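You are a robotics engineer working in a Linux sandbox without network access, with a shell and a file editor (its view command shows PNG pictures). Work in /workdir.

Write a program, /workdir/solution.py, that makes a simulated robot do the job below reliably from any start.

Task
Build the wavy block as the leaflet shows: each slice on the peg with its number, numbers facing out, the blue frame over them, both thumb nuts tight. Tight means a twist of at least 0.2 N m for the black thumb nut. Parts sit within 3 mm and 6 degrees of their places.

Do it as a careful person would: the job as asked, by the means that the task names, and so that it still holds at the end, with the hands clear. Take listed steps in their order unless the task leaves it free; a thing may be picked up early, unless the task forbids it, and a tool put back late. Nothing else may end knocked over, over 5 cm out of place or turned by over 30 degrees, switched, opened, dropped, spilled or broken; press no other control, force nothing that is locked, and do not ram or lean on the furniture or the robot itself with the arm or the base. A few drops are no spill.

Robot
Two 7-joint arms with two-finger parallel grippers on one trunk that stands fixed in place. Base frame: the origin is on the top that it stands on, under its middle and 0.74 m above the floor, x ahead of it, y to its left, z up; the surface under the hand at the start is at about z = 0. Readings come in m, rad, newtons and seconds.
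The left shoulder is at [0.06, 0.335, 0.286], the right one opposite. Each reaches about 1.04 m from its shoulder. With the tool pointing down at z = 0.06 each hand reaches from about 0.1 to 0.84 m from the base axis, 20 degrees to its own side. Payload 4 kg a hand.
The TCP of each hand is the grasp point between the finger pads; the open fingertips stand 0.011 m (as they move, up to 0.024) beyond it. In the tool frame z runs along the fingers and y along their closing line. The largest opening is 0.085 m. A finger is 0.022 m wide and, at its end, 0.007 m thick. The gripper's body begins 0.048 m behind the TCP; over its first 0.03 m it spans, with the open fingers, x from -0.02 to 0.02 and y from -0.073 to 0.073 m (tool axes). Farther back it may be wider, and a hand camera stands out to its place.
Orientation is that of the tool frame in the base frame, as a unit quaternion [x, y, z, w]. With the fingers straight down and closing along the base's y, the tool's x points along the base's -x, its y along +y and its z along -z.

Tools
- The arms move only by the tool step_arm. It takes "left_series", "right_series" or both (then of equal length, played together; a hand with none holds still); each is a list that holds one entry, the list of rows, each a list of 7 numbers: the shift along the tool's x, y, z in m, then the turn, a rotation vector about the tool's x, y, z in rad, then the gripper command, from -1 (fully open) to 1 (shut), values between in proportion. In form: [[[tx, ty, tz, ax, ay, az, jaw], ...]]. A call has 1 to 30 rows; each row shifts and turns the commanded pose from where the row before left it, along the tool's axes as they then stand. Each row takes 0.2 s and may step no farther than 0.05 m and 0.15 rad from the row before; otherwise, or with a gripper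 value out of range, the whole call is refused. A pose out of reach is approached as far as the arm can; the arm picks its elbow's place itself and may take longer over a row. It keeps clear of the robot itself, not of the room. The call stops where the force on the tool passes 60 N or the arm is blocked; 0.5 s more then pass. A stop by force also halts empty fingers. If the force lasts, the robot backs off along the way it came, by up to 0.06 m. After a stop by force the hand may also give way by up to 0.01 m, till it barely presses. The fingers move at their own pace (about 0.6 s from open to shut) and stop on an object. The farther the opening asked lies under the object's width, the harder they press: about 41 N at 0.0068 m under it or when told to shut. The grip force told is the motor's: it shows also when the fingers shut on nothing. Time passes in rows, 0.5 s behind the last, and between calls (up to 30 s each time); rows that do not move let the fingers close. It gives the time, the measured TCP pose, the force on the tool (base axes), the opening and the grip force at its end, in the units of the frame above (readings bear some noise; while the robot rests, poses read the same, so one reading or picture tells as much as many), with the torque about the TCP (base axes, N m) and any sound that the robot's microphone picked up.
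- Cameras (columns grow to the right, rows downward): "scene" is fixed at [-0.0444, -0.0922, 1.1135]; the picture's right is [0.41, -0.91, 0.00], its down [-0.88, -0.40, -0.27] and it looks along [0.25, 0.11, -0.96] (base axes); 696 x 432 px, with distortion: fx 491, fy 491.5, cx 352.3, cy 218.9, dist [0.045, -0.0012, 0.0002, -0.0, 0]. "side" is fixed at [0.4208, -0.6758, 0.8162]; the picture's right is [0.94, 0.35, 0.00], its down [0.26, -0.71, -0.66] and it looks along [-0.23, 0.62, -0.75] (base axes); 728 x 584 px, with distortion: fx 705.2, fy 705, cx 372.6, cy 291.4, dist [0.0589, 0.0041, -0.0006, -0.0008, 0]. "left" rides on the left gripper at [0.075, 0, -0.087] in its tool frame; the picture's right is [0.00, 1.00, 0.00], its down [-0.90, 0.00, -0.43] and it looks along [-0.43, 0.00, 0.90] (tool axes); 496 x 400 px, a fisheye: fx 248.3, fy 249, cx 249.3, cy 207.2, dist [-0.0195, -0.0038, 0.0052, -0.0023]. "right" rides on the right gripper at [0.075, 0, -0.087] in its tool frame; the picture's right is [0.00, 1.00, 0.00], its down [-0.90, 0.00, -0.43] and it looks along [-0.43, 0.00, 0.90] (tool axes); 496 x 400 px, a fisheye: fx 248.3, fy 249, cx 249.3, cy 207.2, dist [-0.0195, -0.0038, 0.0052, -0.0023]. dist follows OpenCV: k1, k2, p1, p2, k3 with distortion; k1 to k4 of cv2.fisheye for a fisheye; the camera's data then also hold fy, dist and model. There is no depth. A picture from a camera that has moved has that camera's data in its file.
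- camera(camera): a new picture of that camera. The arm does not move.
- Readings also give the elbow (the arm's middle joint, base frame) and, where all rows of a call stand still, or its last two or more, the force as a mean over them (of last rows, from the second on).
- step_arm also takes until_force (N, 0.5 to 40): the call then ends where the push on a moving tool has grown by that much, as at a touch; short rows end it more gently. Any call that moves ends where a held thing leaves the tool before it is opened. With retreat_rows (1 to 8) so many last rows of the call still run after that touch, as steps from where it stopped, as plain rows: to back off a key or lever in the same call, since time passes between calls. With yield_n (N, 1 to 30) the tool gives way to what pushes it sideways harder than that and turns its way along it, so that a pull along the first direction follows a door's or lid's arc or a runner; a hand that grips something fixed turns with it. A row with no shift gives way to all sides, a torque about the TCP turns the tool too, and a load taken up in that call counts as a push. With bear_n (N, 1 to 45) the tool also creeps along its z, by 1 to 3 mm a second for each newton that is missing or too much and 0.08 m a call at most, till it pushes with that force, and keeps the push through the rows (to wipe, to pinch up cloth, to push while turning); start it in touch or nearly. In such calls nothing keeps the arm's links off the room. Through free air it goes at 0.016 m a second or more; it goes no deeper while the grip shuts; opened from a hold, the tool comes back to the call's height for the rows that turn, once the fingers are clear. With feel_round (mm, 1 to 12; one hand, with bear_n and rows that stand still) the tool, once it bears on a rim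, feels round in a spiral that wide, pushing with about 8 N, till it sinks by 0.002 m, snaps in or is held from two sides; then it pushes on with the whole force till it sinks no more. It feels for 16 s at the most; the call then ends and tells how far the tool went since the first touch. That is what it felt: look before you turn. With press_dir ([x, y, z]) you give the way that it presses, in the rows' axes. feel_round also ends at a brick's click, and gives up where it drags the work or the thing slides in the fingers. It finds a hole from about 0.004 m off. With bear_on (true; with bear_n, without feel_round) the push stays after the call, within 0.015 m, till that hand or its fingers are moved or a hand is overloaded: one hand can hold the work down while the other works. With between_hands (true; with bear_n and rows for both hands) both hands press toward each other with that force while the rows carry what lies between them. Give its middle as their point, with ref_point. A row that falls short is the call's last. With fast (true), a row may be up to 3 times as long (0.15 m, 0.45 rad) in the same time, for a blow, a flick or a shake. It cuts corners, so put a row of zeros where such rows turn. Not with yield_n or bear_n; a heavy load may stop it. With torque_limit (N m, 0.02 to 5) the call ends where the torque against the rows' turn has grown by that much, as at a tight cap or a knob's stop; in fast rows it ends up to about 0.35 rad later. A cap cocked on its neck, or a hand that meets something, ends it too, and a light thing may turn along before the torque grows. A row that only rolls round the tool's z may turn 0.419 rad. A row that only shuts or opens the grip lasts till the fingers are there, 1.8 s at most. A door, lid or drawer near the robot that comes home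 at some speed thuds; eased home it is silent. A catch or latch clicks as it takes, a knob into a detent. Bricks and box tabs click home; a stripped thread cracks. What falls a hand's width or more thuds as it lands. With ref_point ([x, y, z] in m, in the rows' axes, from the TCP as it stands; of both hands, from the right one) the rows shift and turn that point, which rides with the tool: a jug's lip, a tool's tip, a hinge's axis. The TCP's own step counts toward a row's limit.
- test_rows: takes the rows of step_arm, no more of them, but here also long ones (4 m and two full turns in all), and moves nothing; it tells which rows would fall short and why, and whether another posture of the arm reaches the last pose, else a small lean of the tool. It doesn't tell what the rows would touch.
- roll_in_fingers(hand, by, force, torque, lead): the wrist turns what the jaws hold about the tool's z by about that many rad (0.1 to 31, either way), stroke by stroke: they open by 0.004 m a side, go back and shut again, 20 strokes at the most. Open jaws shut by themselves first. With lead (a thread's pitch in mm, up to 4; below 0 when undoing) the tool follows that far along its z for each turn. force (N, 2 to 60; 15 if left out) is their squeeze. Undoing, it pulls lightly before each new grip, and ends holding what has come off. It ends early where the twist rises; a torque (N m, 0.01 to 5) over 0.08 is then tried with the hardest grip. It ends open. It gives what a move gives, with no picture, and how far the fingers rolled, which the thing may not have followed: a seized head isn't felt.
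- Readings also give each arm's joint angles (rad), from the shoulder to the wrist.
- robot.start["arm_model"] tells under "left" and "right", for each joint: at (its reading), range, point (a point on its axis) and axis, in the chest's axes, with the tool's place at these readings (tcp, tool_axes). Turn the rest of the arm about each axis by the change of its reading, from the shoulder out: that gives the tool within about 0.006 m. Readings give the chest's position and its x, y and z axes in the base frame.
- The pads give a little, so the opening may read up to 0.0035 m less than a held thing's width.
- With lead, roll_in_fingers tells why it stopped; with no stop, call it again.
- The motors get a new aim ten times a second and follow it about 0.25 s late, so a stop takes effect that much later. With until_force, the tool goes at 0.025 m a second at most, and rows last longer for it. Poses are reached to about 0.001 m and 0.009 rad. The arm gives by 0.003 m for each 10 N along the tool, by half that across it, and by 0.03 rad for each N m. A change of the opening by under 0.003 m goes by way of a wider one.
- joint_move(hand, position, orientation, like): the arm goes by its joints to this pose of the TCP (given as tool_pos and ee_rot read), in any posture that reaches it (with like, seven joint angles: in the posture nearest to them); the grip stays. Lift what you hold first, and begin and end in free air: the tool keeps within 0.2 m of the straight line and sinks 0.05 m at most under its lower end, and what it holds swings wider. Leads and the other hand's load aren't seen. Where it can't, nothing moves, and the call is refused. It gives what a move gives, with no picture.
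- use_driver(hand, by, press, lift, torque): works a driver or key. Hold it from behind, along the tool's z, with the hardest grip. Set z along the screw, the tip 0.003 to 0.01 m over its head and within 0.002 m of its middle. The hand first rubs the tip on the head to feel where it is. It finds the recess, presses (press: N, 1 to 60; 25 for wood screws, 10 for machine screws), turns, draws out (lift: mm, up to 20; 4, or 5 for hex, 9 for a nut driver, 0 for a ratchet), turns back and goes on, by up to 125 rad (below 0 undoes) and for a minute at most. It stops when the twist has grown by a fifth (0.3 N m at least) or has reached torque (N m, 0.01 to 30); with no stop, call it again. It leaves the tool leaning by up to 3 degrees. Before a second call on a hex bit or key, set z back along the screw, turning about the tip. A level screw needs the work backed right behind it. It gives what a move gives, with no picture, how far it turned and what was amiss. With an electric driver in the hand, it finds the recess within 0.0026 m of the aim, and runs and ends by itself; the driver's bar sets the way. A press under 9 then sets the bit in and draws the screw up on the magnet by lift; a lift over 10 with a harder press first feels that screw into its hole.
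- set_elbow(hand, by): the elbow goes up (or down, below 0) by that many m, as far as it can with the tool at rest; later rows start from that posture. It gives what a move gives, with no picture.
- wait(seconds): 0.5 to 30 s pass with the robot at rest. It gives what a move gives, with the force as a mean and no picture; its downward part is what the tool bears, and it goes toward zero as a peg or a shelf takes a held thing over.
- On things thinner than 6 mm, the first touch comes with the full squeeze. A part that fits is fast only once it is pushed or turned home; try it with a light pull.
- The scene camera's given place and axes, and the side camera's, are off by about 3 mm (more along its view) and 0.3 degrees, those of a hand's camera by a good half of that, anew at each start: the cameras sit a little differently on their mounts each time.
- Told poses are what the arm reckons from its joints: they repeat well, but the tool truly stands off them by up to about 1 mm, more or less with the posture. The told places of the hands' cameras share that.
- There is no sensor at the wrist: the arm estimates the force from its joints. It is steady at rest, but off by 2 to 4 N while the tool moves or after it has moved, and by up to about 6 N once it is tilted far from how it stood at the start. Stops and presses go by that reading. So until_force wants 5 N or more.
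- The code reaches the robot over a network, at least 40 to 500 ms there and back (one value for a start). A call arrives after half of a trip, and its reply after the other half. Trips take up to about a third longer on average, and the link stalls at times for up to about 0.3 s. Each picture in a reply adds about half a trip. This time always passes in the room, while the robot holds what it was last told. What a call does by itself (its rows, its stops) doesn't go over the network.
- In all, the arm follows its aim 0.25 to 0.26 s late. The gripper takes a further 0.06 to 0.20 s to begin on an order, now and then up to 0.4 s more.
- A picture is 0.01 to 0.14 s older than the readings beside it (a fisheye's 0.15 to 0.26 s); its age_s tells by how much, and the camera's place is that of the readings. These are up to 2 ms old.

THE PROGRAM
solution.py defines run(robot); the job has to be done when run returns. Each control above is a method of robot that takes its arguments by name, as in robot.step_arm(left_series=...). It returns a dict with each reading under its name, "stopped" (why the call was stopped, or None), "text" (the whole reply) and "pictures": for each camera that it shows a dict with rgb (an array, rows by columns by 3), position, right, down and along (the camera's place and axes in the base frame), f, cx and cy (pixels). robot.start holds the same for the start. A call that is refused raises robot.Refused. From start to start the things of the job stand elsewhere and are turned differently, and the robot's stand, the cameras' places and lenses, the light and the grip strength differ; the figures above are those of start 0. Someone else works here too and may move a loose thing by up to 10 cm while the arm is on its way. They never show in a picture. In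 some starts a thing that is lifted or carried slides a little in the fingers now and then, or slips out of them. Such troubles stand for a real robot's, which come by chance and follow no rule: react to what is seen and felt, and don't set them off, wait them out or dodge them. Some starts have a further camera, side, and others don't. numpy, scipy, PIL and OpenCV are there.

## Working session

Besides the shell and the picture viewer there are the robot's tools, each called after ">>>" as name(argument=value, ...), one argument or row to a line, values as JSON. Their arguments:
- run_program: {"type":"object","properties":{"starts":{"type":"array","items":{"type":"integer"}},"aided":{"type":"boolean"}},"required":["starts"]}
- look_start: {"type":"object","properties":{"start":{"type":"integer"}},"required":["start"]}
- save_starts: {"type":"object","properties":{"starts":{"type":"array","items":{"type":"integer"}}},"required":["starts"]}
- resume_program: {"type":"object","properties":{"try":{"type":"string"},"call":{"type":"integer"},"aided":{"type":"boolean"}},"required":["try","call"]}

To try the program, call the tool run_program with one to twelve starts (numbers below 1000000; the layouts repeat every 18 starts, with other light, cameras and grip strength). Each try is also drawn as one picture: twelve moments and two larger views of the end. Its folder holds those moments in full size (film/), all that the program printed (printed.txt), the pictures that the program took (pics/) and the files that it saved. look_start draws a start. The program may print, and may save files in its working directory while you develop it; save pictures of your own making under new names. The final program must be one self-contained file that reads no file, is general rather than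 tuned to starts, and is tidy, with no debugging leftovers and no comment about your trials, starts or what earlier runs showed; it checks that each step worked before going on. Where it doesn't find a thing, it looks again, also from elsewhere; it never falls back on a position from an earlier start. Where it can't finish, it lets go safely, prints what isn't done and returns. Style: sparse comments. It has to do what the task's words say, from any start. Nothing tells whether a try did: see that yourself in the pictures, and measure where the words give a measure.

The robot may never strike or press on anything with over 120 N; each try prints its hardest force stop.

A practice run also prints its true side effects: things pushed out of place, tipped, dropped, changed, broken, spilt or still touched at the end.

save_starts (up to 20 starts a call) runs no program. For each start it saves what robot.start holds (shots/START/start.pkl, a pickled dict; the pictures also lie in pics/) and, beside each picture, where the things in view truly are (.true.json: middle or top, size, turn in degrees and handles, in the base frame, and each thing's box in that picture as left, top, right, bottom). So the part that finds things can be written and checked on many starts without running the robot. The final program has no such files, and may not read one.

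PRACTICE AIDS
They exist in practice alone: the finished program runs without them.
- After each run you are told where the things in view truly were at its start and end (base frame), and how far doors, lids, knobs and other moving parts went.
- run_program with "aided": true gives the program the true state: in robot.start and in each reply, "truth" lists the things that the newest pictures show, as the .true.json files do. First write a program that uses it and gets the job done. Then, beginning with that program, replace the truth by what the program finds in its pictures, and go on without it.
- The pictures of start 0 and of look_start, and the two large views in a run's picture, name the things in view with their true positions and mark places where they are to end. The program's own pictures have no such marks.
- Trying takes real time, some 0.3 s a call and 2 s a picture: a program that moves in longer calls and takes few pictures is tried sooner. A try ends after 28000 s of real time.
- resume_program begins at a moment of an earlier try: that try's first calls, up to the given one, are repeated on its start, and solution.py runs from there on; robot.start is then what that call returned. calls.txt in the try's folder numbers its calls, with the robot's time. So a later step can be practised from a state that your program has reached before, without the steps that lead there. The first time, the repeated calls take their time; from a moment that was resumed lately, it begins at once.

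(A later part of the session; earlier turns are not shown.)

>>> run_program(
  starts=[18,19,20,21,22,23,24,25,26,27,28,29],
)

```text
start 18: the program ran to its end; ended at 964 s after 344 calls; force stops 0; side effects: none; picture: runs/011_start18/film.png
truly, at the start (base frame, m): block slice middle [0.488, -0.202, 0.026], turned 75.0 degrees; block slice middle [0.113, 0.08, 0.022], turned -122.0 degrees; block slice middle [0.194, -0.174, 0.029], turned 64.0 degrees; block slice middle [0.347, 0.303, 0.034], turned -67.0 degrees; block slice middle [0.435, -0.287, 0.035], turned 168.0 degrees; block slice middle [0.281, -0.225, 0.034], turned -123.0 degrees; block slice middle [0.334, 0.42, 0.029], turned -28.0 degrees; block slice middle [0.202, 0.449, 0.027], turned 51.0 degrees; blue clamp frame middle [0.423, 0.06, 0.007], turned -88.0 degrees; black thumb nut middle [0.199, 0.213, 0.008], turned -46.0 degrees; black thumb nut middle [0.176, -0.241, 0.008], turned -80.0 degrees; filament spool middle [0.605, -0.41, 0.033], turned 90.0 degrees; leaflet middle [0.583, 0.048, 0.133], turned -90.0 degrees
truly, at the end (base frame, m): block slice middle [0.29, 0.125, 0.038], turned -90.0 degrees; block slice middle [0.29, 0.107, 0.034], turned -90.0 degrees; block slice middle [0.29, 0.088, 0.04], turned -90.0 degrees; block slice middle [0.29, 0.069, 0.046], turned -90.0 degrees; block slice middle [0.29, 0.051, 0.047], turned -90.0 degrees; block slice middle [0.29, 0.032, 0.046], turned -90.0 degrees; block slice middle [0.29, 0.013, 0.041], turned -90.0 degrees; block slice middle [0.29, -0.005, 0.039], turned -90.0 degrees; blue clamp frame middle [0.291, 0.059, 0.027], turned -90.0 degrees; black thumb nut middle [0.29, 0.174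, 0.042], turned 156.0 degrees; black thumb nut middle [0.29, -0.054, 0.041], turned 151.0 degrees; leaflet middle [0.583, 0.048, 0.133], turned -90.0 degrees

   picture p114 right (#327) cpu=36
     hole [-0.2  0.4  0. ] contrast 0.90
     plate [-0.8 0.8 0.4 | -0.0 0.0 0.0] support 0.86
   #328 746.9 step_arm right {'until_force': 8} p=[0.2905, 0.1751, 0.0803] F=[0.4, -1.0, -1.7] w=0.0256 q7=1.969  
   picture p115 right (#329) cpu=36
     hole [0.  0.2 0. ] contrast 0.89
     plate [-0.0 0.4 0.2 | -0.0 0.0 -0.0] support 0.85
   #330 748.2 step_arm right {'until_force': 8} p=[0.2896, 0.1749, 0.0731] F=[0.2, -0.2, -0.5] w=0.0256 q7=1.967  
   #331 749.7 step_arm right {'until_force': 6} p=[0.2897, 0.1741, 0.0699] F=[-0.8, 0.9, -3.5] w=0.0253 q7=1.965 stopped in row 4 (right hand): TOUCH's line, as far along as the tool got 
   #332 756.6 step_arm right {'bear_n': 5, 'torque_limit': 0.3} p=[0.2902, 0.174, 0.0672] F=[-0.7, -3.5, 2.9] w=0.0253 q7=-1.632  
   #333 759.0 step_arm right {'until_force': 7} p=[0.2902, 0.174, 0.0672] F=[0.9, -2.0, -1.8] w=0.0253 q7=-1.634 stopped in row 8 (right hand): TOUCH's line, as far along as the tool got 
   #334 760.2 step_arm right  p=[0.2902, 0.174, 0.0672] F=[0.8, -1.9, -1.3] w=0.0339 q7=-1.634  
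   #335 761.0 step_arm right {'until_force': 10} p=[0.2908, 0.174, 0.0624] F=[-2.2, -0.8, -1.6] w=0.0339 q7=-1.632  
   #336 820.9 roll_in_fingers right {'by': 31, 'force': 20, 'torque': 0.4, 'lead': 1.0} p=[0.2904, 0.1741, 0.0623] F=[0.5, -1.5, -2.5] w=0.0381 q7=-2.932  {'fingers rolled': 13.788, 'strokes': 5}
   #337 821.7 step_arm right {'until_force': 10} p=[0.2906, 0.1747, 0.0626] F=[-0.2, -0.2, -1.9] w=0.0381 q7=-2.944  
   #338 903.7 roll_in_fingers right {'by': 31, 'force': 20, 'torque': 0.4, 'lead': 1.0} p=[0.2899, 0.1741, 0.061] F=[-0.7, 0.6, -2.1] w=0.0381 q7=-2.632  {'fingers rolled': 15.307, 'strokes': 7}
   #339 904.6 step_arm right {'until_force': 10} p=[0.2912, 0.1744, 0.0632] F=[0.4, -0.9, -1.8] w=0.0381 q7=-2.632  
   #340 960.1 roll_in_fingers right {'by': 31, 'force': 20, 'torque': 0.4, 'lead': 1.0} p=[0.2902, 0.1747, 0.0617] F=[-0.3, -1.3, -2.2] w=0.0384 q7=-0.4 the twist at the wrist rose to the torque asked for {'fingers rolled': 6.632, 'strokes': 5}
   picture p116 right (#341) cpu=37
     plate [-0.3 0.1 0.2 | -0.0 -0.0 -0.0] support 0.73
NUT HEIGHT 1.0
   #342 961.9 step_arm right  p=[0.2899, 0.1743, 0.1514] F=[1.4, 0.4, -3.7] w=0.0384 q7=-0.386  
   #343 962.8 step_arm left  p=[0.2273, 0.7553, 0.3467] F=[-0.1, -1.2, 0.4] w=0.0381 q7=0.963  
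   #344 964.0 step_arm right  p=[0.2906, 0.1746, 0.2209] F=[-1.3, 0.4, -1.3] w=0.0384 q7=-0.374  
the block is built

start 19: the program ran to its end; ended at 877 s after 306 calls; force stops 0; side effects: none; picture: runs/011_start19/film.png
truly, at the start (base frame, m): block slice middle [0.317, -0.319, 0.026], turned 64.0 degrees; block slice middle [0.304, 0.089, 0.022], turned 79.0 degrees; block slice middle [0.425, -0.516, 0.029], turned -24.0 degrees; block slice middle [0.404, 0.103, 0.034], turned -88.0 degrees; block slice middle [0.383, -0.428, 0.035], turned -91.0 degrees; block slice middle [0.159, -0.445, 0.034], turned -88.0 degrees; block slice middle [0.412, 0.227, 0.029], turned -82.0 degrees; block slice middle [0.076, 0.123, 0.027], turned 89.0 degrees; blue clamp frame middle [0.155, -0.125, 0.007], turned 84.0 degrees; black thumb nut middle [0.536, 0.098, 0.008], turned -160.0 degrees; black thumb nut middle [0.266, -0.549, 0.008], turned -50.0 degrees; leaflet middle [0.604, -0.198, 0.133], turned -85.0 degrees; filament spool middle [0.605, -0.61, 0.033], turned 90.0 degrees
truly, at the end (base frame, m): block slice middle [0.29, -0.075, 0.037], turned -90.0 degrees; block slice middle [0.29, -0.093, 0.034], turned -90.0 degrees; block slice middle [0.29, -0.112, 0.04], turned -90.0 degrees; block slice middle [0.29, -0.149, 0.047], turned -90.0 degrees; block slice middle [0.29, -0.168, 0.046], turned -90.0 degrees; block slice middle [0.29, -0.187, 0.041], turned -90.0 degrees; block slice middle [0.29, -0.205, 0.039], turned -90.0 degrees; blue clamp frame middle [0.29, -0.14, 0.027], turned 90.0 degrees; black thumb nut middle [0.29, -0.254, 0.042], turned 69.0 degrees; black thumb nut middle [0.29, -0.026, 0.041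], turned 81.0 degrees; leaflet middle [0.604, -0.198, 0.133], turned -85.0 degrees; filament spool middle [0.605, -0.61, 0.033], turned 90.0 degrees
  0.4  0. ] contrast 1.49
     plate [-0.0 -0.4 0.5 | -0.0 -0.0 0.0] support 0.87
   #290 689.4 step_arm left {'until_force': 8} p=[0.2909, -0.254, 0.0825] F=[-2.3, -0.1, 1.5] w=0.0255 q7=-2.215  
   picture p101 left (#291) cpu=39
     hole [0. 0. 0.] contrast 1.45
     plate [0.0 -0.3 -0.0 | -0.0 -0.0 0.0] support 0.83
   #292 690.8 step_arm left {'until_force': 8} p=[0.2895, -0.2541, 0.0744] F=[-0.5, -0.8, 1.9] w=0.0255 q7=-2.217  
   #293 692.9 step_arm left {'until_force': 6} p=[0.2898, -0.2542, 0.0683] F=[-1.4, 0.9, 1.2] w=0.0252 q7=-2.222 stopped in row 6 (left hand): TOUCH's line, as far along as the tool got 
   #294 699.9 step_arm left {'bear_n': 5, 'torque_limit': 0.3} p=[0.2898, -0.254, 0.0671] F=[-1.0, 1.2, 4.7] w=0.0252 q7=1.545  
   #295 702.4 step_arm left {'until_force': 7} p=[0.2899, -0.254, 0.0671] F=[-2.6, -1.5, -1.1] w=0.0252 q7=1.548 stopped in row 8 (left hand): TOUCH's line, as far along as the tool got 
   #296 703.6 step_arm left  p=[0.2887, -0.254, 0.0671] F=[-0.7, -0.1, -0.2] w=0.0343 q7=1.545  
   #297 704.5 step_arm left {'until_force': 10} p=[0.2898, -0.2538, 0.0657] F=[-1.3, -0.6, -1.7] w=0.0343 q7=1.546  
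   #298 764.3 roll_in_fingers left {'by': 31, 'force': 20, 'torque': 0.4, 'lead': 1.0} p=[0.2898, -0.254, 0.0635] F=[-0.3, -1.7, 0.6] w=0.0385 q7=2.773  {'fingers rolled': 13.788, 'strokes': 5}
   #299 765.2 step_arm left {'until_force': 10} p=[0.2903, -0.2545, 0.0657] F=[-1.4, -1.7, 1.0] w=0.0385 q7=2.786  
   #300 843.5 roll_in_fingers left {'by': 31, 'force': 20, 'torque': 0.4, 'lead': 1.0} p=[0.2897, -0.2543, 0.0636] F=[-0.3, 0.2, -0.3] w=0.0385 q7=1.281 it turns too hard, or the strokes slip, at about 0.17 N m {'fingers rolled': 13.439, 'strokes': 7}
   #301 844.4 step_arm left {'until_force': 10} p=[0.2912, -0.2542, 0.0658] F=[-2.3, -1.2, -1.3] w=0.0385 q7=1.285  
   #302 872.9 roll_in_fingers left {'by': 31, 'force': 20, 'torque': 0.4, 'lead': 1.0} p=[0.2897, -0.2541, 0.0659] F=[-1.8, -2.8, -0.2] w=0.0385 q7=0.387 the twist at the wrist rose to the torque asked for {'fingers rolled': 2.129, 'strokes': 4}
   picture p102 left (#303) cpu=39
     plate [-0.1 0.3 -0.1 | 0.0 0.0 0.0] support 0.58
NUT HEIGHT 1.5
   #304 874.6 step_arm left  p=[0.2897, -0.2542, 0.1558] F=[-0.9, -2.0, -0.3] w=0.0385 q7=0.408  
   #305 875.8 step_arm left  p=[0.2892, -0.2543, 0.2199] F=[-1.2, -1.2, -1.4] w=0.0385 q7=0.424  
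   #306 876.7 step_arm right  p=[0.3478, -0.5252, 0.3242] F=[-2.7, -0.7, -1.3] w=0.0399 q7=-0.941  
the block is built

start 20: the program ran to its end; ended at 875 s after 323 calls; force stops 0; side effects: none; picture: runs/011_start20/film.png
truly, at the start (base frame, m): block slice middle [0.517, -0.174, 0.026], turned 117.0 degrees; block slice middle [0.287, 0.278, 0.022], turned -82.0 degrees; block slice middle [0.216, -0.302, 0.029], turned 150.0 degrees; block slice middle [0.444, 0.398, 0.034], turned -80.0 degrees; block slice middle [0.162, 0.036, 0.035], turned -141.0 degrees; block slice middle [0.218, -0.151, 0.034], turned -111.0 degrees; block slice middle [0.324, 0.446, 0.029], turned 72.0 degrees; block slice middle [0.16, 0.144, 0.027], turned 172.0 degrees; blue clamp frame middle [0.424, 0.041, 0.007], turned -87.0 degrees; black thumb nut middle [0.066, 0.183, 0.008], turned 147.0 degrees; black thumb nut middle [0.141, -0.229, 0.008], turned 115.0 degrees; leaflet middle [0.6, 0.098, 0.133], turned -84.0 degrees; filament spool middle [0.605, -0.41, 0.033], turned 90.0 degrees
truly, at the end (base frame, m): block slice middle [0.29, 0.125, 0.038], turned -90.0 degrees; block slice middle [0.29, 0.107, 0.034], turned -90.0 degrees; block slice middle [0.29, 0.088, 0.041], turned -90.0 degrees; block slice middle [0.29, 0.069, 0.046], turned -90.0 degrees; block slice middle [0.29, 0.051, 0.047], turned -90.0 degrees; block slice middle [0.29, 0.032, 0.046], turned -90.0 degrees; block slice middle [0.29, 0.013, 0.041], turned -90.0 degrees; block slice middle [0.29, -0.005, 0.039], turned -90.0 degrees; blue clamp frame middle [0.291, 0.061, 0.027], turned -90.0 degrees; black thumb nut middle [0.29, 0.174, 0.042], turned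 -6.0 degrees; black thumb nut middle [0.29, -0.054, 0.041], turned -74.0 degrees; leaflet middle [0.6, 0.098, 0.133], turned -84.0 degrees; filament spool middle [0.605, 0.53, 0.033], turned 90.0 degrees
74  
   picture p104 right (#306) cpu=36
     hole [-0.2 -1.8  0. ] contrast 0.79
     plate [-0.5 0.8 0.4 | 0.0 0.1 -0.0] support 0.86
   #307 685.2 step_arm right {'until_force': 8} p=[0.2896, 0.1752, 0.0831] F=[-1.3, -0.5, 0.6] w=0.0256 q7=1.977  
   picture p105 right (#308) cpu=36
     hole [0. 0. 0.] contrast 0.91
     plate [-0.4 0.5 -0.4 | 0.0 0.0 -0.0] support 0.84
   #309 686.4 step_arm right {'until_force': 8} p=[0.2893, 0.1745, 0.0749] F=[-0.2, -0.5, 0.1] w=0.0256 q7=1.976  
   #310 688.5 step_arm right {'until_force': 6} p=[0.2897, 0.1736, 0.0675] F=[0.6, -0.6, 1.2] w=0.0252 q7=1.974 stopped in row 6 (right hand): TOUCH's line, as far along as the tool got 
   #311 695.4 step_arm right {'bear_n': 5, 'torque_limit': 0.3} p=[0.2911, 0.1728, 0.0667] F=[-2.4, -3.3, 5.4] w=0.0252 q7=-1.625  
   #312 697.6 step_arm right {'until_force': 7} p=[0.291, 0.1728, 0.0667] F=[-1.6, -0.7, -0.6] w=0.0252 q7=-1.627 stopped in row 8 (right hand): TOUCH's line, as far along as the tool got 
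   #313 698.6 step_arm right  p=[0.292, 0.1722, 0.0668] F=[-0.5, -0.6, -0.3] w=0.0344 q7=-1.63  
   #314 699.5 step_arm right {'until_force': 10} p=[0.2918, 0.1747, 0.0654] F=[-0.2, -0.7, -0.2] w=0.0344 q7=-1.642  
   #315 759.3 roll_in_fingers right {'by': 31, 'force': 20, 'torque': 0.4, 'lead': 1.0} p=[0.2905, 0.1736, 0.0654] F=[-0.2, -0.1, 0.0] w=0.0383 q7=-2.946  {'fingers rolled': 13.788, 'strokes': 5}
   #316 760.1 step_arm right {'until_force': 10} p=[0.2899, 0.175, 0.0651] F=[-0.9, -0.6, -0.3] w=0.0383 q7=-2.962  
   #317 839.6 roll_in_fingers right {'by': 31, 'force': 20, 'torque': 0.4, 'lead': 1.0} p=[0.2904, 0.1736, 0.0647] F=[-0.7, 0.2, -1.1] w=0.0383 q7=-1.895  {'fingers rolled': 14.416, 'strokes': 7}
   #318 840.4 step_arm right {'until_force': 10} p=[0.2912, 0.1753, 0.0651] F=[-0.8, -0.3, -1.0] w=0.0383 q7=-1.897  
   #319 871.4 roll_in_fingers right {'by': 31, 'force': 20, 'torque': 0.4, 'lead': 1.0} p=[0.2896, 0.1736, 0.0652] F=[0.1, 0.2, 0.3] w=0.0383 q7=-0.998 the twist at the wrist rose to the torque asked for {'fingers rolled': 2.635, 'strokes': 3}
   picture p106 right (#320) cpu=36
     plate [0.1 0.8 0.0 | -0.0 0.0 -0.0] support 0.73
NUT HEIGHT 1.5
   #321 872.9 step_arm right  p=[0.2899, 0.1735, 0.1557] F=[-0.2, -1.0, -1.9] w=0.0383 q7=-1.002  
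   #322 873.7 step_arm left  p=[0.439, 0.587, 0.3472] F=[-0.9, 0.8, -0.9] w=0.0389 q7=0.911  
   #323 874.9 step_arm right  p=[0.29, 0.1734, 0.2201] F=[-0.4, -0.7, -1.0] w=0.0383 q7=-1.005  
the block is built

start 21: the program ran to its end; ended at 993 s after 329 calls; force stops 0; side effects: none; picture: runs/011_start21/film.png
truly, at the start (base frame, m): block slice middle [0.408, -0.348, 0.026], turned -131.0 degrees; block slice middle [0.186, 0.343, 0.022], turned -140.0 degrees; block slice middle [0.167, -0.024, 0.029], turned -153.0 degrees; block slice middle [0.367, 0.319, 0.034], turned -81.0 degrees; block slice middle [0.577, -0.192, 0.035], turned -24.0 degrees; block slice middle [0.294, -0.239, 0.034], turned -91.0 degrees; block slice middle [0.277, 0.27, 0.029], turned 155.0 degrees; block slice middle [0.435, 0.152, 0.027], turned -97.0 degrees; blue clamp frame middle [0.399, -0.038, 0.007], turned -82.0 degrees; black thumb nut middle [0.391, 0.261, 0.008], turned -150.0 degrees; black thumb nut middle [0.255, -0.194, 0.008], turned -171.0 degrees; leaflet middle [0.607, 0.078, 0.133], turned -95.0 degrees; filament spool middle [0.605, -0.41, 0.033], turned 90.0 degrees
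truly, at the end (base frame, m): block slice middle [0.29, 0.125, 0.038], turned -91.0 degrees; block slice middle [0.29, 0.106, 0.034], turned -90.0 degrees; block slice middle [0.29, 0.088, 0.041], turned -90.0 degrees; block slice middle [0.29, 0.069, 0.046], turned -90.0 degrees; block slice middle [0.29, 0.051, 0.047], turned -90.0 degrees; block slice middle [0.29, 0.032, 0.046], turned -90.0 degrees; block slice middle [0.29, 0.014, 0.041], turned -91.0 degrees; block slice middle [0.29, -0.005, 0.039], turned -90.0 degrees; blue clamp frame middle [0.291, 0.06, 0.027], turned -90.0 degrees; black thumb nut middle [0.29, 0.174, 0.042], turned -175.0 degrees; black thumb nut middle [0.29, -0.054, 0.041], turned 4.0 degrees; leaflet middle [0.607, 0.078, 0.133], turned -95.0 degrees; filament spool middle [0.605, 0.53, 0.033], turned 90.0 degrees
 0.9] w=0.026 q7=1.967  
   picture p105 right (#310) cpu=39
     hole [-0.2  0.2  0. ] contrast 0.91
     plate [0.0 -0.2 0.3 | -0.0 -0.0 0.0] support 0.88
   #311 797.6 step_arm right {'until_force': 8} p=[0.2898, 0.1739, 0.0837] F=[1.7, 0.1, 0.7] w=0.026 q7=1.977  
   picture p106 right (#312) cpu=39
     hole [0.2 0.  0. ] contrast 0.97
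     plate [-0.0 -0.0 0.4 | -0.0 -0.0 0.0] support 0.86
   #313 799.6 step_arm right {'until_force': 8} p=[0.2903, 0.174, 0.0771] F=[2.2, 0.5, 0.4] w=0.026 q7=1.97  
   #314 801.8 step_arm right {'until_force': 6} p=[0.2925, 0.1738, 0.0678] F=[1.6, 2.4, -1.5] w=0.0255 q7=1.95 stopped in row 6 (right hand): TOUCH's line, as far along as the tool got 
   #315 809.0 step_arm right {'bear_n': 5, 'torque_limit': 0.3} p=[0.2888, 0.176, 0.0666] F=[-4.6, 2.2, 5.8] w=0.0255 q7=-1.635  
   #316 811.2 step_arm right {'until_force': 7} p=[0.2887, 0.176, 0.0666] F=[1.9, 0.4, 0.3] w=0.0255 q7=-1.642 stopped in row 6 (right hand): TOUCH's line, as far along as the tool got 
   #317 812.7 step_arm right  p=[0.2887, 0.176, 0.0666] F=[2.0, -0.3, 0.1] w=0.0343 q7=-1.642  
   #318 813.8 step_arm right {'until_force': 10} p=[0.2911, 0.1745, 0.0669] F=[1.6, -0.2, 0.8] w=0.0343 q7=-1.632  
   #319 873.8 roll_in_fingers right {'by': 31, 'force': 20, 'torque': 0.4, 'lead': 1.0} p=[0.2902, 0.1737, 0.0657] F=[1.5, -0.5, -0.5] w=0.0385 q7=-2.946  {'fingers rolled': 13.788, 'strokes': 5}
   #320 874.9 step_arm right {'until_force': 10} p=[0.291, 0.1737, 0.0666] F=[2.0, 0.0, 0.2] w=0.0385 q7=-2.958  
   #321 955.9 roll_in_fingers right {'by': 31, 'force': 20, 'torque': 0.4, 'lead': 1.0} p=[0.2901, 0.1742, 0.0649] F=[1.4, -0.1, -0.5] w=0.0385 q7=-2.265  {'fingers rolled': 14.853, 'strokes': 7}
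   #322 957.1 step_arm right {'until_force': 10} p=[0.291, 0.1744, 0.0659] F=[1.3, 0.3, -1.4] w=0.0385 q7=-2.272  
   #323 988.1 roll_in_fingers right {'by': 31, 'force': 20, 'torque': 0.4, 'lead': 1.0} p=[0.2897, 0.174, 0.0663] F=[0.9, -0.6, -0.5] w=0.0385 q7=-1.272 the twist at the wrist rose to the torque asked for {'fingers rolled': 2.775, 'strokes': 3}
   picture p107 right (#324) cpu=39
     plate [0.2 0.2 0.3 | -0.0 0.0 -0.0] support 0.83
NUT HEIGHT 1.5
   #325 990.6 step_arm right  p=[0.2896, 0.1745, 0.1573] F=[1.0, 0.0, -0.2] w=0.0385 q7=-1.286  
   #326 991.8 step_arm left  p=[0.3481, 0.5258, 0.3237] F=[0.1, -0.1, 0.6] w=0.0385 q7=0.906  
   #327 993.3 step_arm right  p=[0.2893, 0.1736, 0.22] F=[2.6, 1.0, -0.5] w=0.0385 q7=-1.297  
the block is built

start 22: the program ran to its end; ended at 895 s after 308 calls; force stops 0; side effects: none; picture: runs/011_start22/film.png
truly, at the start (base frame, m): block slice middle [0.399, -0.209, 0.026], turned 142.0 degrees; block slice middle [0.141, 0.237, 0.022], turned -117.0 degrees; block slice middle [0.187, 0.071, 0.029], turned -69.0 degrees; block slice middle [0.464, 0.385, 0.034], turned -110.0 degrees; block slice middle [0.509, -0.212, 0.035], turned 168.0 degrees; block slice middle [0.253, -0.252, 0.034], turned -117.0 degrees; block slice middle [0.174, 0.356, 0.029], turned -60.0 degrees; block slice middle [0.34, 0.355, 0.027], turned 94.0 degrees; blue clamp frame middle [0.421, 0.152, 0.007], turned -82.0 degrees; black thumb nut middle [0.198, 0.299, 0.008], turned -71.0 degrees; black thumb nut middle [0.214, -0.178, 0.008], turned 76.0 degrees; leaflet middle [0.613, 0.073, 0.133], turned -86.0 degrees; filament spool middle [0.605, -0.41, 0.033], turned 90.0 degrees
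truly, at the end (base frame, m): block slice middle [0.29, 0.125, 0.038], turned -90.0 degrees; block slice middle [0.29, 0.107, 0.034], turned -89.0 degrees; block slice middle [0.29, 0.088, 0.041], turned -90.0 degrees; block slice middle [0.29, 0.069, 0.046], turned -90.0 degrees; block slice middle [0.29, 0.05, 0.047], turned -90.0 degrees; block slice middle [0.29, 0.032, 0.046], turned -90.0 degrees; block slice middle [0.29, 0.013, 0.041], turned -90.0 degrees; block slice middle [0.29, -0.005, 0.039], turned -90.0 degrees; blue clamp frame middle [0.291, 0.06, 0.027], turned -90.0 degrees; black thumb nut middle [0.29, -0.054, 0.041], turned -84.0 degrees; black thumb nut middle [0.29, 0.174, 0.042], turned -56.0 degrees; leaflet middle [0.613, 0.073, 0.133], turned -86.0 degrees
0902] F=[-0.2, 0.2, 1.1] w=0.0252 q7=-2.14  
   picture p100 left (#291) cpu=31
     hole [ 0.8 -0.8  0. ] contrast 0.64
     plate [-0.1 -0.3 0.4 | -0.0 0.0 0.0] support 0.47
   #292 704.8 step_arm left {'until_force': 8} p=[0.2899, 0.1736, 0.0796] F=[-0.3, 0.0, 1.5] w=0.0252 q7=-2.142  
   picture p101 left (#293) cpu=31
     hole [0.2 0.2 0. ] contrast 0.72
     plate [0.0 0.0 0.0 | 0.0 0.0 0.0] support 0.39
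   #294 706.1 step_arm left {'until_force': 8} p=[0.2899, 0.1732, 0.072] F=[0.8, 0.2, 1.4] w=0.0252 q7=-2.14  
   #295 708.0 step_arm left {'until_force': 6} p=[0.2901, 0.1735, 0.067] F=[-0.3, 0.3, 2.2] w=0.0252 q7=-2.136 stopped in row 6 (left hand): TOUCH's line, as far along as the tool got 
   #296 714.9 step_arm left {'bear_n': 5, 'torque_limit': 0.3} p=[0.2909, 0.1747, 0.0666] F=[-1.5, -2.3, 5.2] w=0.0252 q7=0.937  
   #297 716.6 step_arm left {'until_force': 7} p=[0.2909, 0.1746, 0.0666] F=[-0.9, -1.1, 1.9] w=0.0252 q7=0.939 stopped in row 5 (left hand): TOUCH's line, as far along as the tool got 
   #298 717.7 step_arm left  p=[0.2913, 0.1756, 0.0665] F=[-0.3, -0.9, 1.2] w=0.0338 q7=0.942  
   #299 718.5 step_arm left {'until_force': 10} p=[0.2899, 0.1755, 0.063] F=[0.0, -0.2, 1.5] w=0.0338 q7=0.93  
   #300 779.9 roll_in_fingers left {'by': 31, 'force': 20, 'torque': 0.4, 'lead': 1.0} p=[0.2903, 0.174, 0.0618] F=[-0.9, 0.2, 0.5] w=0.0382 q7=2.882  {'fingers rolled': 14.661, 'strokes': 6}
   #301 780.8 step_arm left {'until_force': 10} p=[0.2892, 0.1745, 0.0632] F=[-1.0, -0.6, 0.0] w=0.0382 q7=2.876  
   #302 860.3 roll_in_fingers left {'by': 31, 'force': 20, 'torque': 0.4, 'lead': 1.0} p=[0.2905, 0.1744, 0.0613] F=[-0.1, -0.2, 0.5] w=0.0385 q7=1.225  {'fingers rolled': 13.666, 'strokes': 7}
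   #303 861.2 step_arm left {'until_force': 10} p=[0.2902, 0.1746, 0.0627] F=[-0.4, 0.6, 0.0] w=0.0385 q7=1.201  
   #304 890.6 roll_in_fingers left {'by': 31, 'force': 20, 'torque': 0.4, 'lead': 1.0} p=[0.2902, 0.1741, 0.0632] F=[0.7, 0.4, 0.7] w=0.0385 q7=0.56 the twist at the wrist rose to the torque asked for {'fingers rolled': 2.025, 'strokes': 4}
   picture p102 left (#305) cpu=31
     plate [0.1 -0.5 0.3 | -0.0 0.0 0.0] support 0.92
NUT HEIGHT 1.5
   #306 892.5 step_arm left  p=[0.29, 0.1734, 0.1531] F=[0.4, -0.3, 0.0] w=0.0385 q7=0.871  
   #307 893.7 step_arm left  p=[0.2903, 0.1736, 0.2203] F=[0.3, 0.0, 0.0] w=0.0385 q7=1.091  
   #308 894.6 step_arm right  p=[0.115, -0.3657, 0.4075] F=[-0.8, -0.4, -0.7] w=0.0385 q7=-0.944  
the block is built

start 23: the program ran to its end; ended at 865 s after 312 calls; force stops 0; side effects: none; picture: runs/011_start23/film.png
truly, at the start (base frame, m): block slice middle [0.195, -0.002, 0.026], turned 95.0 degrees; block slice middle [0.195, 0.109, 0.022], turned -119.0 degrees; block slice middle [0.428, -0.32, 0.029], turned -25.0 degrees; block slice middle [0.277, 0.373, 0.034], turned -70.0 degrees; block slice middle [0.264, -0.336, 0.035], turned -140.0 degrees; block slice middle [0.376, -0.203, 0.034], turned -130.0 degrees; block slice middle [0.2, 0.324, 0.029], turned -97.0 degrees; block slice middle [0.165, 0.189, 0.027], turned -20.0 degrees; blue clamp frame middle [0.417, 0.086, 0.007], turned -91.0 degrees; black thumb nut middle [0.348, 0.352, 0.008], turned 146.0 degrees; black thumb nut middle [0.238, -0.268, 0.008], turned -34.0 degrees; leaflet middle [0.588, 0.018, 0.133], turned -89.0 degrees; filament spool middle [0.605, -0.41, 0.033], turned 90.0 degrees
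truly, at the end (base frame, m): block slice middle [0.29, 0.125, 0.038], turned -90.0 degrees; block slice middle [0.29, 0.106, 0.034], turned -90.0 degrees; block slice middle [0.29, 0.088, 0.041], turned -90.0 degrees; block slice middle [0.29, 0.069, 0.046], turned -90.0 degrees; block slice middle [0.29, 0.051, 0.047], turned -90.0 degrees; block slice middle [0.29, 0.032, 0.046], turned -90.0 degrees; block slice middle [0.29, 0.014, 0.041], turned -90.0 degrees; block slice middle [0.29, -0.005, 0.039], turned -90.0 degrees; blue clamp frame middle [0.291, 0.06, 0.027], turned -90.0 degrees; black thumb nut middle [0.29, 0.174, 0.042], turned 14.0 degrees; black thumb nut middle [0.29, -0.054, 0.041], turned 123.0 degrees; leaflet middle [0.588, 0.018, 0.133], turned -89.0 degrees
-1.1, -0.8, 0.8] w=0.026 q7=-2.168  
   picture p099 left (#292) cpu=32
     hole [ 0.  -0.6  0. ] contrast 0.91
     plate [-0.1 -0.3 0.4 | -0.0 0.0 0.0] support 0.49
   #293 668.3 step_arm left {'until_force': 8} p=[0.2897, 0.1736, 0.0838] F=[-0.8, -1.2, 0.7] w=0.026 q7=-2.166  
   picture p100 left (#294) cpu=32
     hole [0. 0. 0.] contrast 0.83
     plate [0.0 0.0 0.0 | 0.0 0.0 0.0] support 0.45
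   #295 669.4 step_arm left {'until_force': 8} p=[0.2906, 0.173, 0.0762] F=[-1.0, -0.4, 0.7] w=0.026 q7=-2.149  
   #296 671.4 step_arm left {'until_force': 6} p=[0.29, 0.1719, 0.0677] F=[-1.5, -1.2, 1.2] w=0.0253 q7=-2.149 stopped in row 6 (left hand): TOUCH's line, as far along as the tool got 
   #297 678.3 step_arm left {'bear_n': 5, 'torque_limit': 0.3} p=[0.2914, 0.1743, 0.067] F=[-1.0, 2.9, 7.4] w=0.0253 q7=0.937  
   #298 679.4 step_arm left {'until_force': 7} p=[0.2914, 0.1743, 0.067] F=[-0.8, 0.1, 0.5] w=0.0253 q7=0.939 stopped in row 3 (left hand): TOUCH's line, as far along as the tool got 
   #299 680.4 step_arm left  p=[0.2914, 0.1729, 0.067] F=[-1.0, -0.4, 0.3] w=0.034 q7=0.946  
   #300 681.2 step_arm left {'until_force': 10} p=[0.2894, 0.1727, 0.0669] F=[-0.3, -0.8, 0.5] w=0.0344 q7=0.939  
   #301 742.5 roll_in_fingers left {'by': 31, 'force': 20, 'torque': 0.4, 'lead': 1.0} p=[0.2898, 0.1731, 0.0646] F=[-1.2, -0.5, 0.7] w=0.0384 q7=2.871  {'fingers rolled': 14.661, 'strokes': 6}
   #302 743.3 step_arm left {'until_force': 10} p=[0.2896, 0.1733, 0.0667] F=[-1.6, -0.4, 0.4] w=0.0384 q7=2.88  
   #303 824.2 roll_in_fingers left {'by': 31, 'force': 20, 'torque': 0.4, 'lead': 1.0} p=[0.2903, 0.1734, 0.0648] F=[-1.3, -1.2, 0.5] w=0.0384 q7=1.447  {'fingers rolled': 13.963, 'strokes': 7}
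   #304 825.0 step_arm left {'until_force': 10} p=[0.2895, 0.1731, 0.0667] F=[-1.2, -1.6, -0.3] w=0.0384 q7=1.452  
   #305 861.4 roll_in_fingers left {'by': 31, 'force': 20, 'torque': 0.4, 'lead': 1.0} p=[0.2899, 0.1738, 0.0651] F=[-1.4, -0.6, 0.2] w=0.0388 q7=0.3 the twist at the wrist rose to the torque asked for {'fingers rolled': 2.566, 'strokes': 5}
   picture p101 left (#306) cpu=32
     plate [0.0 -0.7 -0.1 | -0.0 -0.0 -0.0] support 0.91
NUT HEIGHT 1.5
   #307 863.1 step_arm left  p=[0.2898, 0.1735, 0.1556] F=[-1.2, -1.5, 1.1] w=0.0388 q7=0.567  
   #308 864.3 step_arm left  p=[0.2902, 0.1735, 0.2198] F=[-0.5, -1.1, -0.2] w=0.0388 q7=0.726  
   #309 865.1 step_arm right  p=[-0.1148, -0.6309, 0.3242] F=[0.3, 0.9, 0.1] w=0.0851 q7=-2.527  
the block is built

start 24: the program ran to its end; ended at 1220 s after 320 calls; force stops 0; side effects: none; picture: runs/011_start24/film.png
truly, at the start (base frame, m): block slice middle [0.291, -0.337, 0.026], turned 87.0 degrees; block slice middle [0.188, 0.129, 0.022], turned 104.0 degrees; block slice middle [0.193, -0.143, 0.029], turned 120.0 degrees; block slice middle [0.345, 0.264, 0.034], turned -83.0 degrees; block slice middle [0.232, -0.269, 0.035], turned -162.0 degrees; block slice middle [0.158, -0.356, 0.034], turned -115.0 degrees; block slice middle [0.485, 0.229, 0.029], turned -112.0 degrees; block slice middle [0.353, 0.186, 0.027], turned 69.0 degrees; blue clamp frame middle [0.43, -0.054, 0.007], turned -89.0 degrees; black thumb nut middle [0.135, 0.035, 0.008], turned -53.0 degrees; black thumb nut middle [0.36, -0.346, 0.008], turned -69.0 degrees; leaflet middle [0.599, -0.063, 0.133], turned -91.0 degrees; filament spool middle [0.605, -0.51, 0.033], turned 90.0 degrees
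truly, at the end (base frame, m): block slice middle [0.29, 0.025, 0.037], turned -90.0 degrees; block slice middle [0.29, 0.007, 0.034], turned -90.0 degrees; block slice middle [0.29, -0.012, 0.04], turned -90.0 degrees; block slice middle [0.29, -0.031, 0.046], turned -90.0 degrees; block slice middle [0.29, -0.049, 0.047], turned -90.0 degrees; block slice middle [0.29, -0.068, 0.046], turned -90.0 degrees; block slice middle [0.29, -0.087, 0.041], turned -90.0 degrees; block slice middle [0.29, -0.105, 0.039], turned -90.0 degrees; blue clamp frame middle [0.289, -0.04, 0.027], turned -90.0 degrees; black thumb nut middle [0.29, -0.154, 0.042], turned 107.0 degrees; black thumb nut middle [0.29, 0.074, 0.041], turned -26.0 degrees; leaflet middle [0.599, -0.063, 0.133], turned -91.0 degrees; filament spool middle [0.605, -0.51, 0.033], turned 90.0 degrees
 q7=2.765  {'fingers rolled': 13.963, 'strokes': 5}
   #305 827.8 step_arm left {'until_force': 10} p=[0.2913, -0.1529, 0.0643] F=[-0.3, -0.9, -0.1] w=0.0385 q7=2.777  
   #306 907.7 roll_in_fingers left {'by': 31, 'force': 20, 'torque': 0.4, 'lead': 1.0} p=[0.2909, -0.1541, 0.0623] F=[1.5, -0.2, -0.6] w=0.0385 q7=1.962 it turns too hard, or the strokes slip, at about 0.23 N m {'fingers rolled': 14.329, 'strokes': 7}
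   #307 908.6 step_arm left {'until_force': 10} p=[0.2909, -0.153, 0.0644] F=[1.2, 0.7, -0.1] w=0.0385 q7=1.962  
   #308 985.1 roll_in_fingers left {'by': 31, 'force': 20, 'torque': 0.4, 'lead': 1.0} p=[0.2905, -0.1533, 0.0651] F=[0.0, -0.8, 0.1] w=0.0385 q7=1.166  {'fingers rolled': 11.659, 'strokes': 6}
   #309 986.0 step_arm left {'until_force': 10} p=[0.2906, -0.1531, 0.0638] F=[-0.2, 0.0, -0.1] w=0.0385 q7=1.166  
   #310 1059.9 roll_in_fingers left {'by': 31, 'force': 20, 'torque': 0.4, 'lead': 1.0} p=[0.2917, -0.1548, 0.0648] F=[-0.3, -1.2, -0.7] w=0.0389 q7=2.82  {'fingers rolled': 14.486, 'strokes': 6}
   #311 1060.9 step_arm left {'until_force': 10} p=[0.2907, -0.1534, 0.065] F=[-0.3, 0.5, 0.0] w=0.0389 q7=2.817  
   #312 1115.7 roll_in_fingers left {'by': 31, 'force': 20, 'torque': 0.4, 'lead': 1.0} p=[0.2913, -0.1528, 0.0668] F=[0.2, -0.7, -0.1] w=0.0392 q7=1.136 it turns too hard, or the strokes slip, at about 0.36 N m {'fingers rolled': 7.295, 'strokes': 5}
   #313 1116.6 step_arm left {'until_force': 10} p=[0.2908, -0.154, 0.064] F=[-0.5, -0.3, -0.6] w=0.0389 q7=1.143  
   #314 1177.0 roll_in_fingers left {'by': 31, 'force': 20, 'torque': 0.4, 'lead': 1.0} p=[0.2903, -0.1532, 0.0642] F=[-0.9, 0.2, -0.2] w=0.0396 q7=1.105  {'fingers rolled': 6.248, 'strokes': 8}
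   #315 1177.9 step_arm left {'until_force': 10} p=[0.2913, -0.1535, 0.064] F=[-0.4, 0.1, -1.3] w=0.0396 q7=1.114  
   #316 1216.2 roll_in_fingers left {'by': 31, 'force': 20, 'torque': 0.4, 'lead': 1.0} p=[0.2902, -0.1535, 0.0653] F=[-0.6, -0.6, -0.6] w=0.0392 q7=1.257 the twist at the wrist rose to the torque asked for {'fingers rolled': 3.124, 'strokes': 6}
   picture p102 left (#317) cpu=33
     plate [-0.2 -0.0 -0.1 | -0.0 0.1 -0.0] support 0.89
NUT HEIGHT 1.0
   #318 1218.0 step_arm left  p=[0.2906, -0.1535, 0.156] F=[-0.4, 0.2, -0.8] w=0.0392 q7=1.318  
   #319 1219.3 step_arm left  p=[0.2898, -0.1531, 0.2192] F=[-0.5, 0.1, -1.2] w=0.0392 q7=1.358  
   #320 1220.2 step_arm right  p=[0.5174, -0.3286, 0.346] F=[-0.7, 0.6, 0.0] w=0.0396 q7=-0.74  
the block is built

start 25: the program ran to its end; ended at 1593 s after 457 calls; force stops 0; side effects: none; picture: runs/011_start25/film.png
truly, at the start (base frame, m): block slice middle [0.36, -0.051, 0.026], turned -6.0 degrees; block slice middle [0.148, 0.534, 0.022], turned -162.0 degrees; block slice middle [0.125, 0.0, 0.029], turned -140.0 degrees; block slice middle [0.307, 0.501, 0.034], turned -65.0 degrees; block slice middle [0.136, -0.199, 0.035], turned 95.0 degrees; block slice middle [0.388, -0.145, 0.034], turned -64.0 degrees; block slice middle [0.339, 0.574, 0.029], turned 76.0 degrees; block slice middle [0.447, 0.48, 0.027], turned -79.0 degrees; blue clamp frame middle [0.423, 0.16, 0.007], turned -88.0 degrees; black thumb nut middle [0.324, 0.422, 0.008], turned -48.0 degrees; black thumb nut middle [0.303, -0.22, 0.008], turned -91.0 degrees; leaflet middle [0.587, 0.098, 0.133], turned -87.0 degrees; filament spool middle [0.605, -0.31, 0.033], turned 90.0 degrees
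truly, at the end (base frame, m): block slice middle [0.29, 0.225, 0.038], turned -90.0 degrees; block slice middle [0.148, 0.534, 0.022], turned -162.0 degrees; block slice middle [0.125, 0.0, 0.029], turned -140.0 degrees; block slice middle [0.307, 0.501, 0.034], turned -65.0 degrees; block slice middle [0.136, -0.199, 0.035], turned 95.0 degrees; block slice middle [0.388, -0.145, 0.034], turned -64.0 degrees; block slice middle [0.339, 0.574, 0.029], turned 76.0 degrees; block slice middle [0.447, 0.48, 0.027], turned -79.0 degrees; blue clamp frame middle [0.423, 0.16, 0.007], turned -88.0 degrees; black thumb nut middle [0.324, 0.422, 0.008], turned -48.0 degrees; black thumb nut middle [0.303, -0.22, 0.008], turned -91.0 degrees; leaflet middle [0.587, 0.098, 0.133], turned -87.0 degrees; filament spool middle [0.605, -0.31, 0.033], turned 90.0 degrees
63, 0.3238] F=[-1.4, -1.4, -0.6] w=0.0851 q7=0.003  
   #426 1477.4 joint_move right  p=[0.2688, -0.1199, 0.2998] F=[0.0, -1.1, -0.5] w=0.0656 q7=0.012  
     OTHER POSTURE [ 0.7835 -0.0067  0.      1.8917 -0.      1.2566  0.0165] [ 0.386  0.003 -0.401  1.881  0.005  1.255  0.012]
   picture p262 right (#427) cpu=332
   picture p263 scene (#428) cpu=332
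   #429 1489.8 joint_move left  p=[0.3824, 0.471, 0.3] F=[1.1, -0.9, -1.2] w=0.0851 q7=2.971  
   picture p264 left (#430) cpu=333
   picture p265 scene (#431) cpu=335
   #432 1503.5 joint_move right  p=[0.3827, -0.4714, 0.2998] F=[-0.1, 2.9, 0.0] w=0.0656 q7=2.967  
   picture p266 right (#433) cpu=336
   picture p267 scene (#434) cpu=338
   #435 1517.8 joint_move left  p=[0.0255, 0.6028, 0.2999] F=[2.0, -0.2, -0.1] w=0.0851 q7=-0.009  
   picture p268 left (#436) cpu=339
   picture p269 scene (#437) cpu=341
   #438 1526.5 joint_move left  p=[0.3814, 0.4286, 0.3043] F=[-1.2, 1.5, -2.1] w=0.0851 q7=-0.305  
   #439 1531.0 joint_move left  p=[0.2407, -0.0216, 0.2998] F=[2.6, 1.0, -0.8] w=0.0851 q7=-0.602  
   picture p270 left (#440) cpu=342
   picture p271 scene (#441) cpu=343
   #442 1537.1 joint_move left  p=[0.4973, 0.1935, 0.3467] F=[0.4, -2.2, 0.4] w=0.0851 q7=-0.6  
   #443 1548.5 joint_move right  p=[0.2408, 0.0208, 0.3] F=[-0.2, 2.2, -4.0] w=0.0656 q7=-0.607  
   picture p272 right (#444) cpu=344
   picture p273 scene (#445) cpu=344
   #446 1555.0 joint_move left  p=[0.3231, 0.4792, 0.3001] F=[1.4, -0.3, -0.1] w=0.0851 q7=-1.585  
   picture p274 left (#447) cpu=345
   picture p275 scene (#448) cpu=348
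   #449 1564.5 joint_move right  p=[0.323, -0.4789, 0.3003] F=[0.0, 1.4, 0.3] w=0.0656 q7=-1.578  
     OTHER POSTURE [-0.5195  0.0086  0.      1.8764 -0.      1.2566 -1.5805] [-0.23   0.     0.291  1.883  0.     1.26  -1.578]
   picture p276 right (#450) cpu=348
   picture p277 scene (#451) cpu=350
   #452 1578.6 joint_move left  p=[0.336, 0.2183, 0.2997] F=[0.7, 0.6, 0.3] w=0.0851 q7=1.613  
     OTHER POSTURE [ 0.3798 -0.0027  0.      1.8873  0.      1.2571  1.6202] [ 0.079  0.009 -0.304  1.878  0.003  1.26   1.613]
   picture p278 left (#453) cpu=351
   picture p279 scene (#454) cpu=351
   #455 1591.4 joint_move right  p=[0.3364, -0.2181, 0.3001] F=[-0.2, 1.2, 0.7] w=0.0656 q7=1.618  
   picture p280 right (#456) cpu=352
   picture p281 scene (#457) cpu=353
giving up: slice 2 was not found
not done: slice 2, slice 3, slice 4, slice 5, slice 6, slice 7, slice 8, the frame, a thumb nut, a thumb nut

start 26: the program ran to its end; ended at 1017 s after 364 calls; force stops 0; side effects: none; picture: runs/011_start26/film.png
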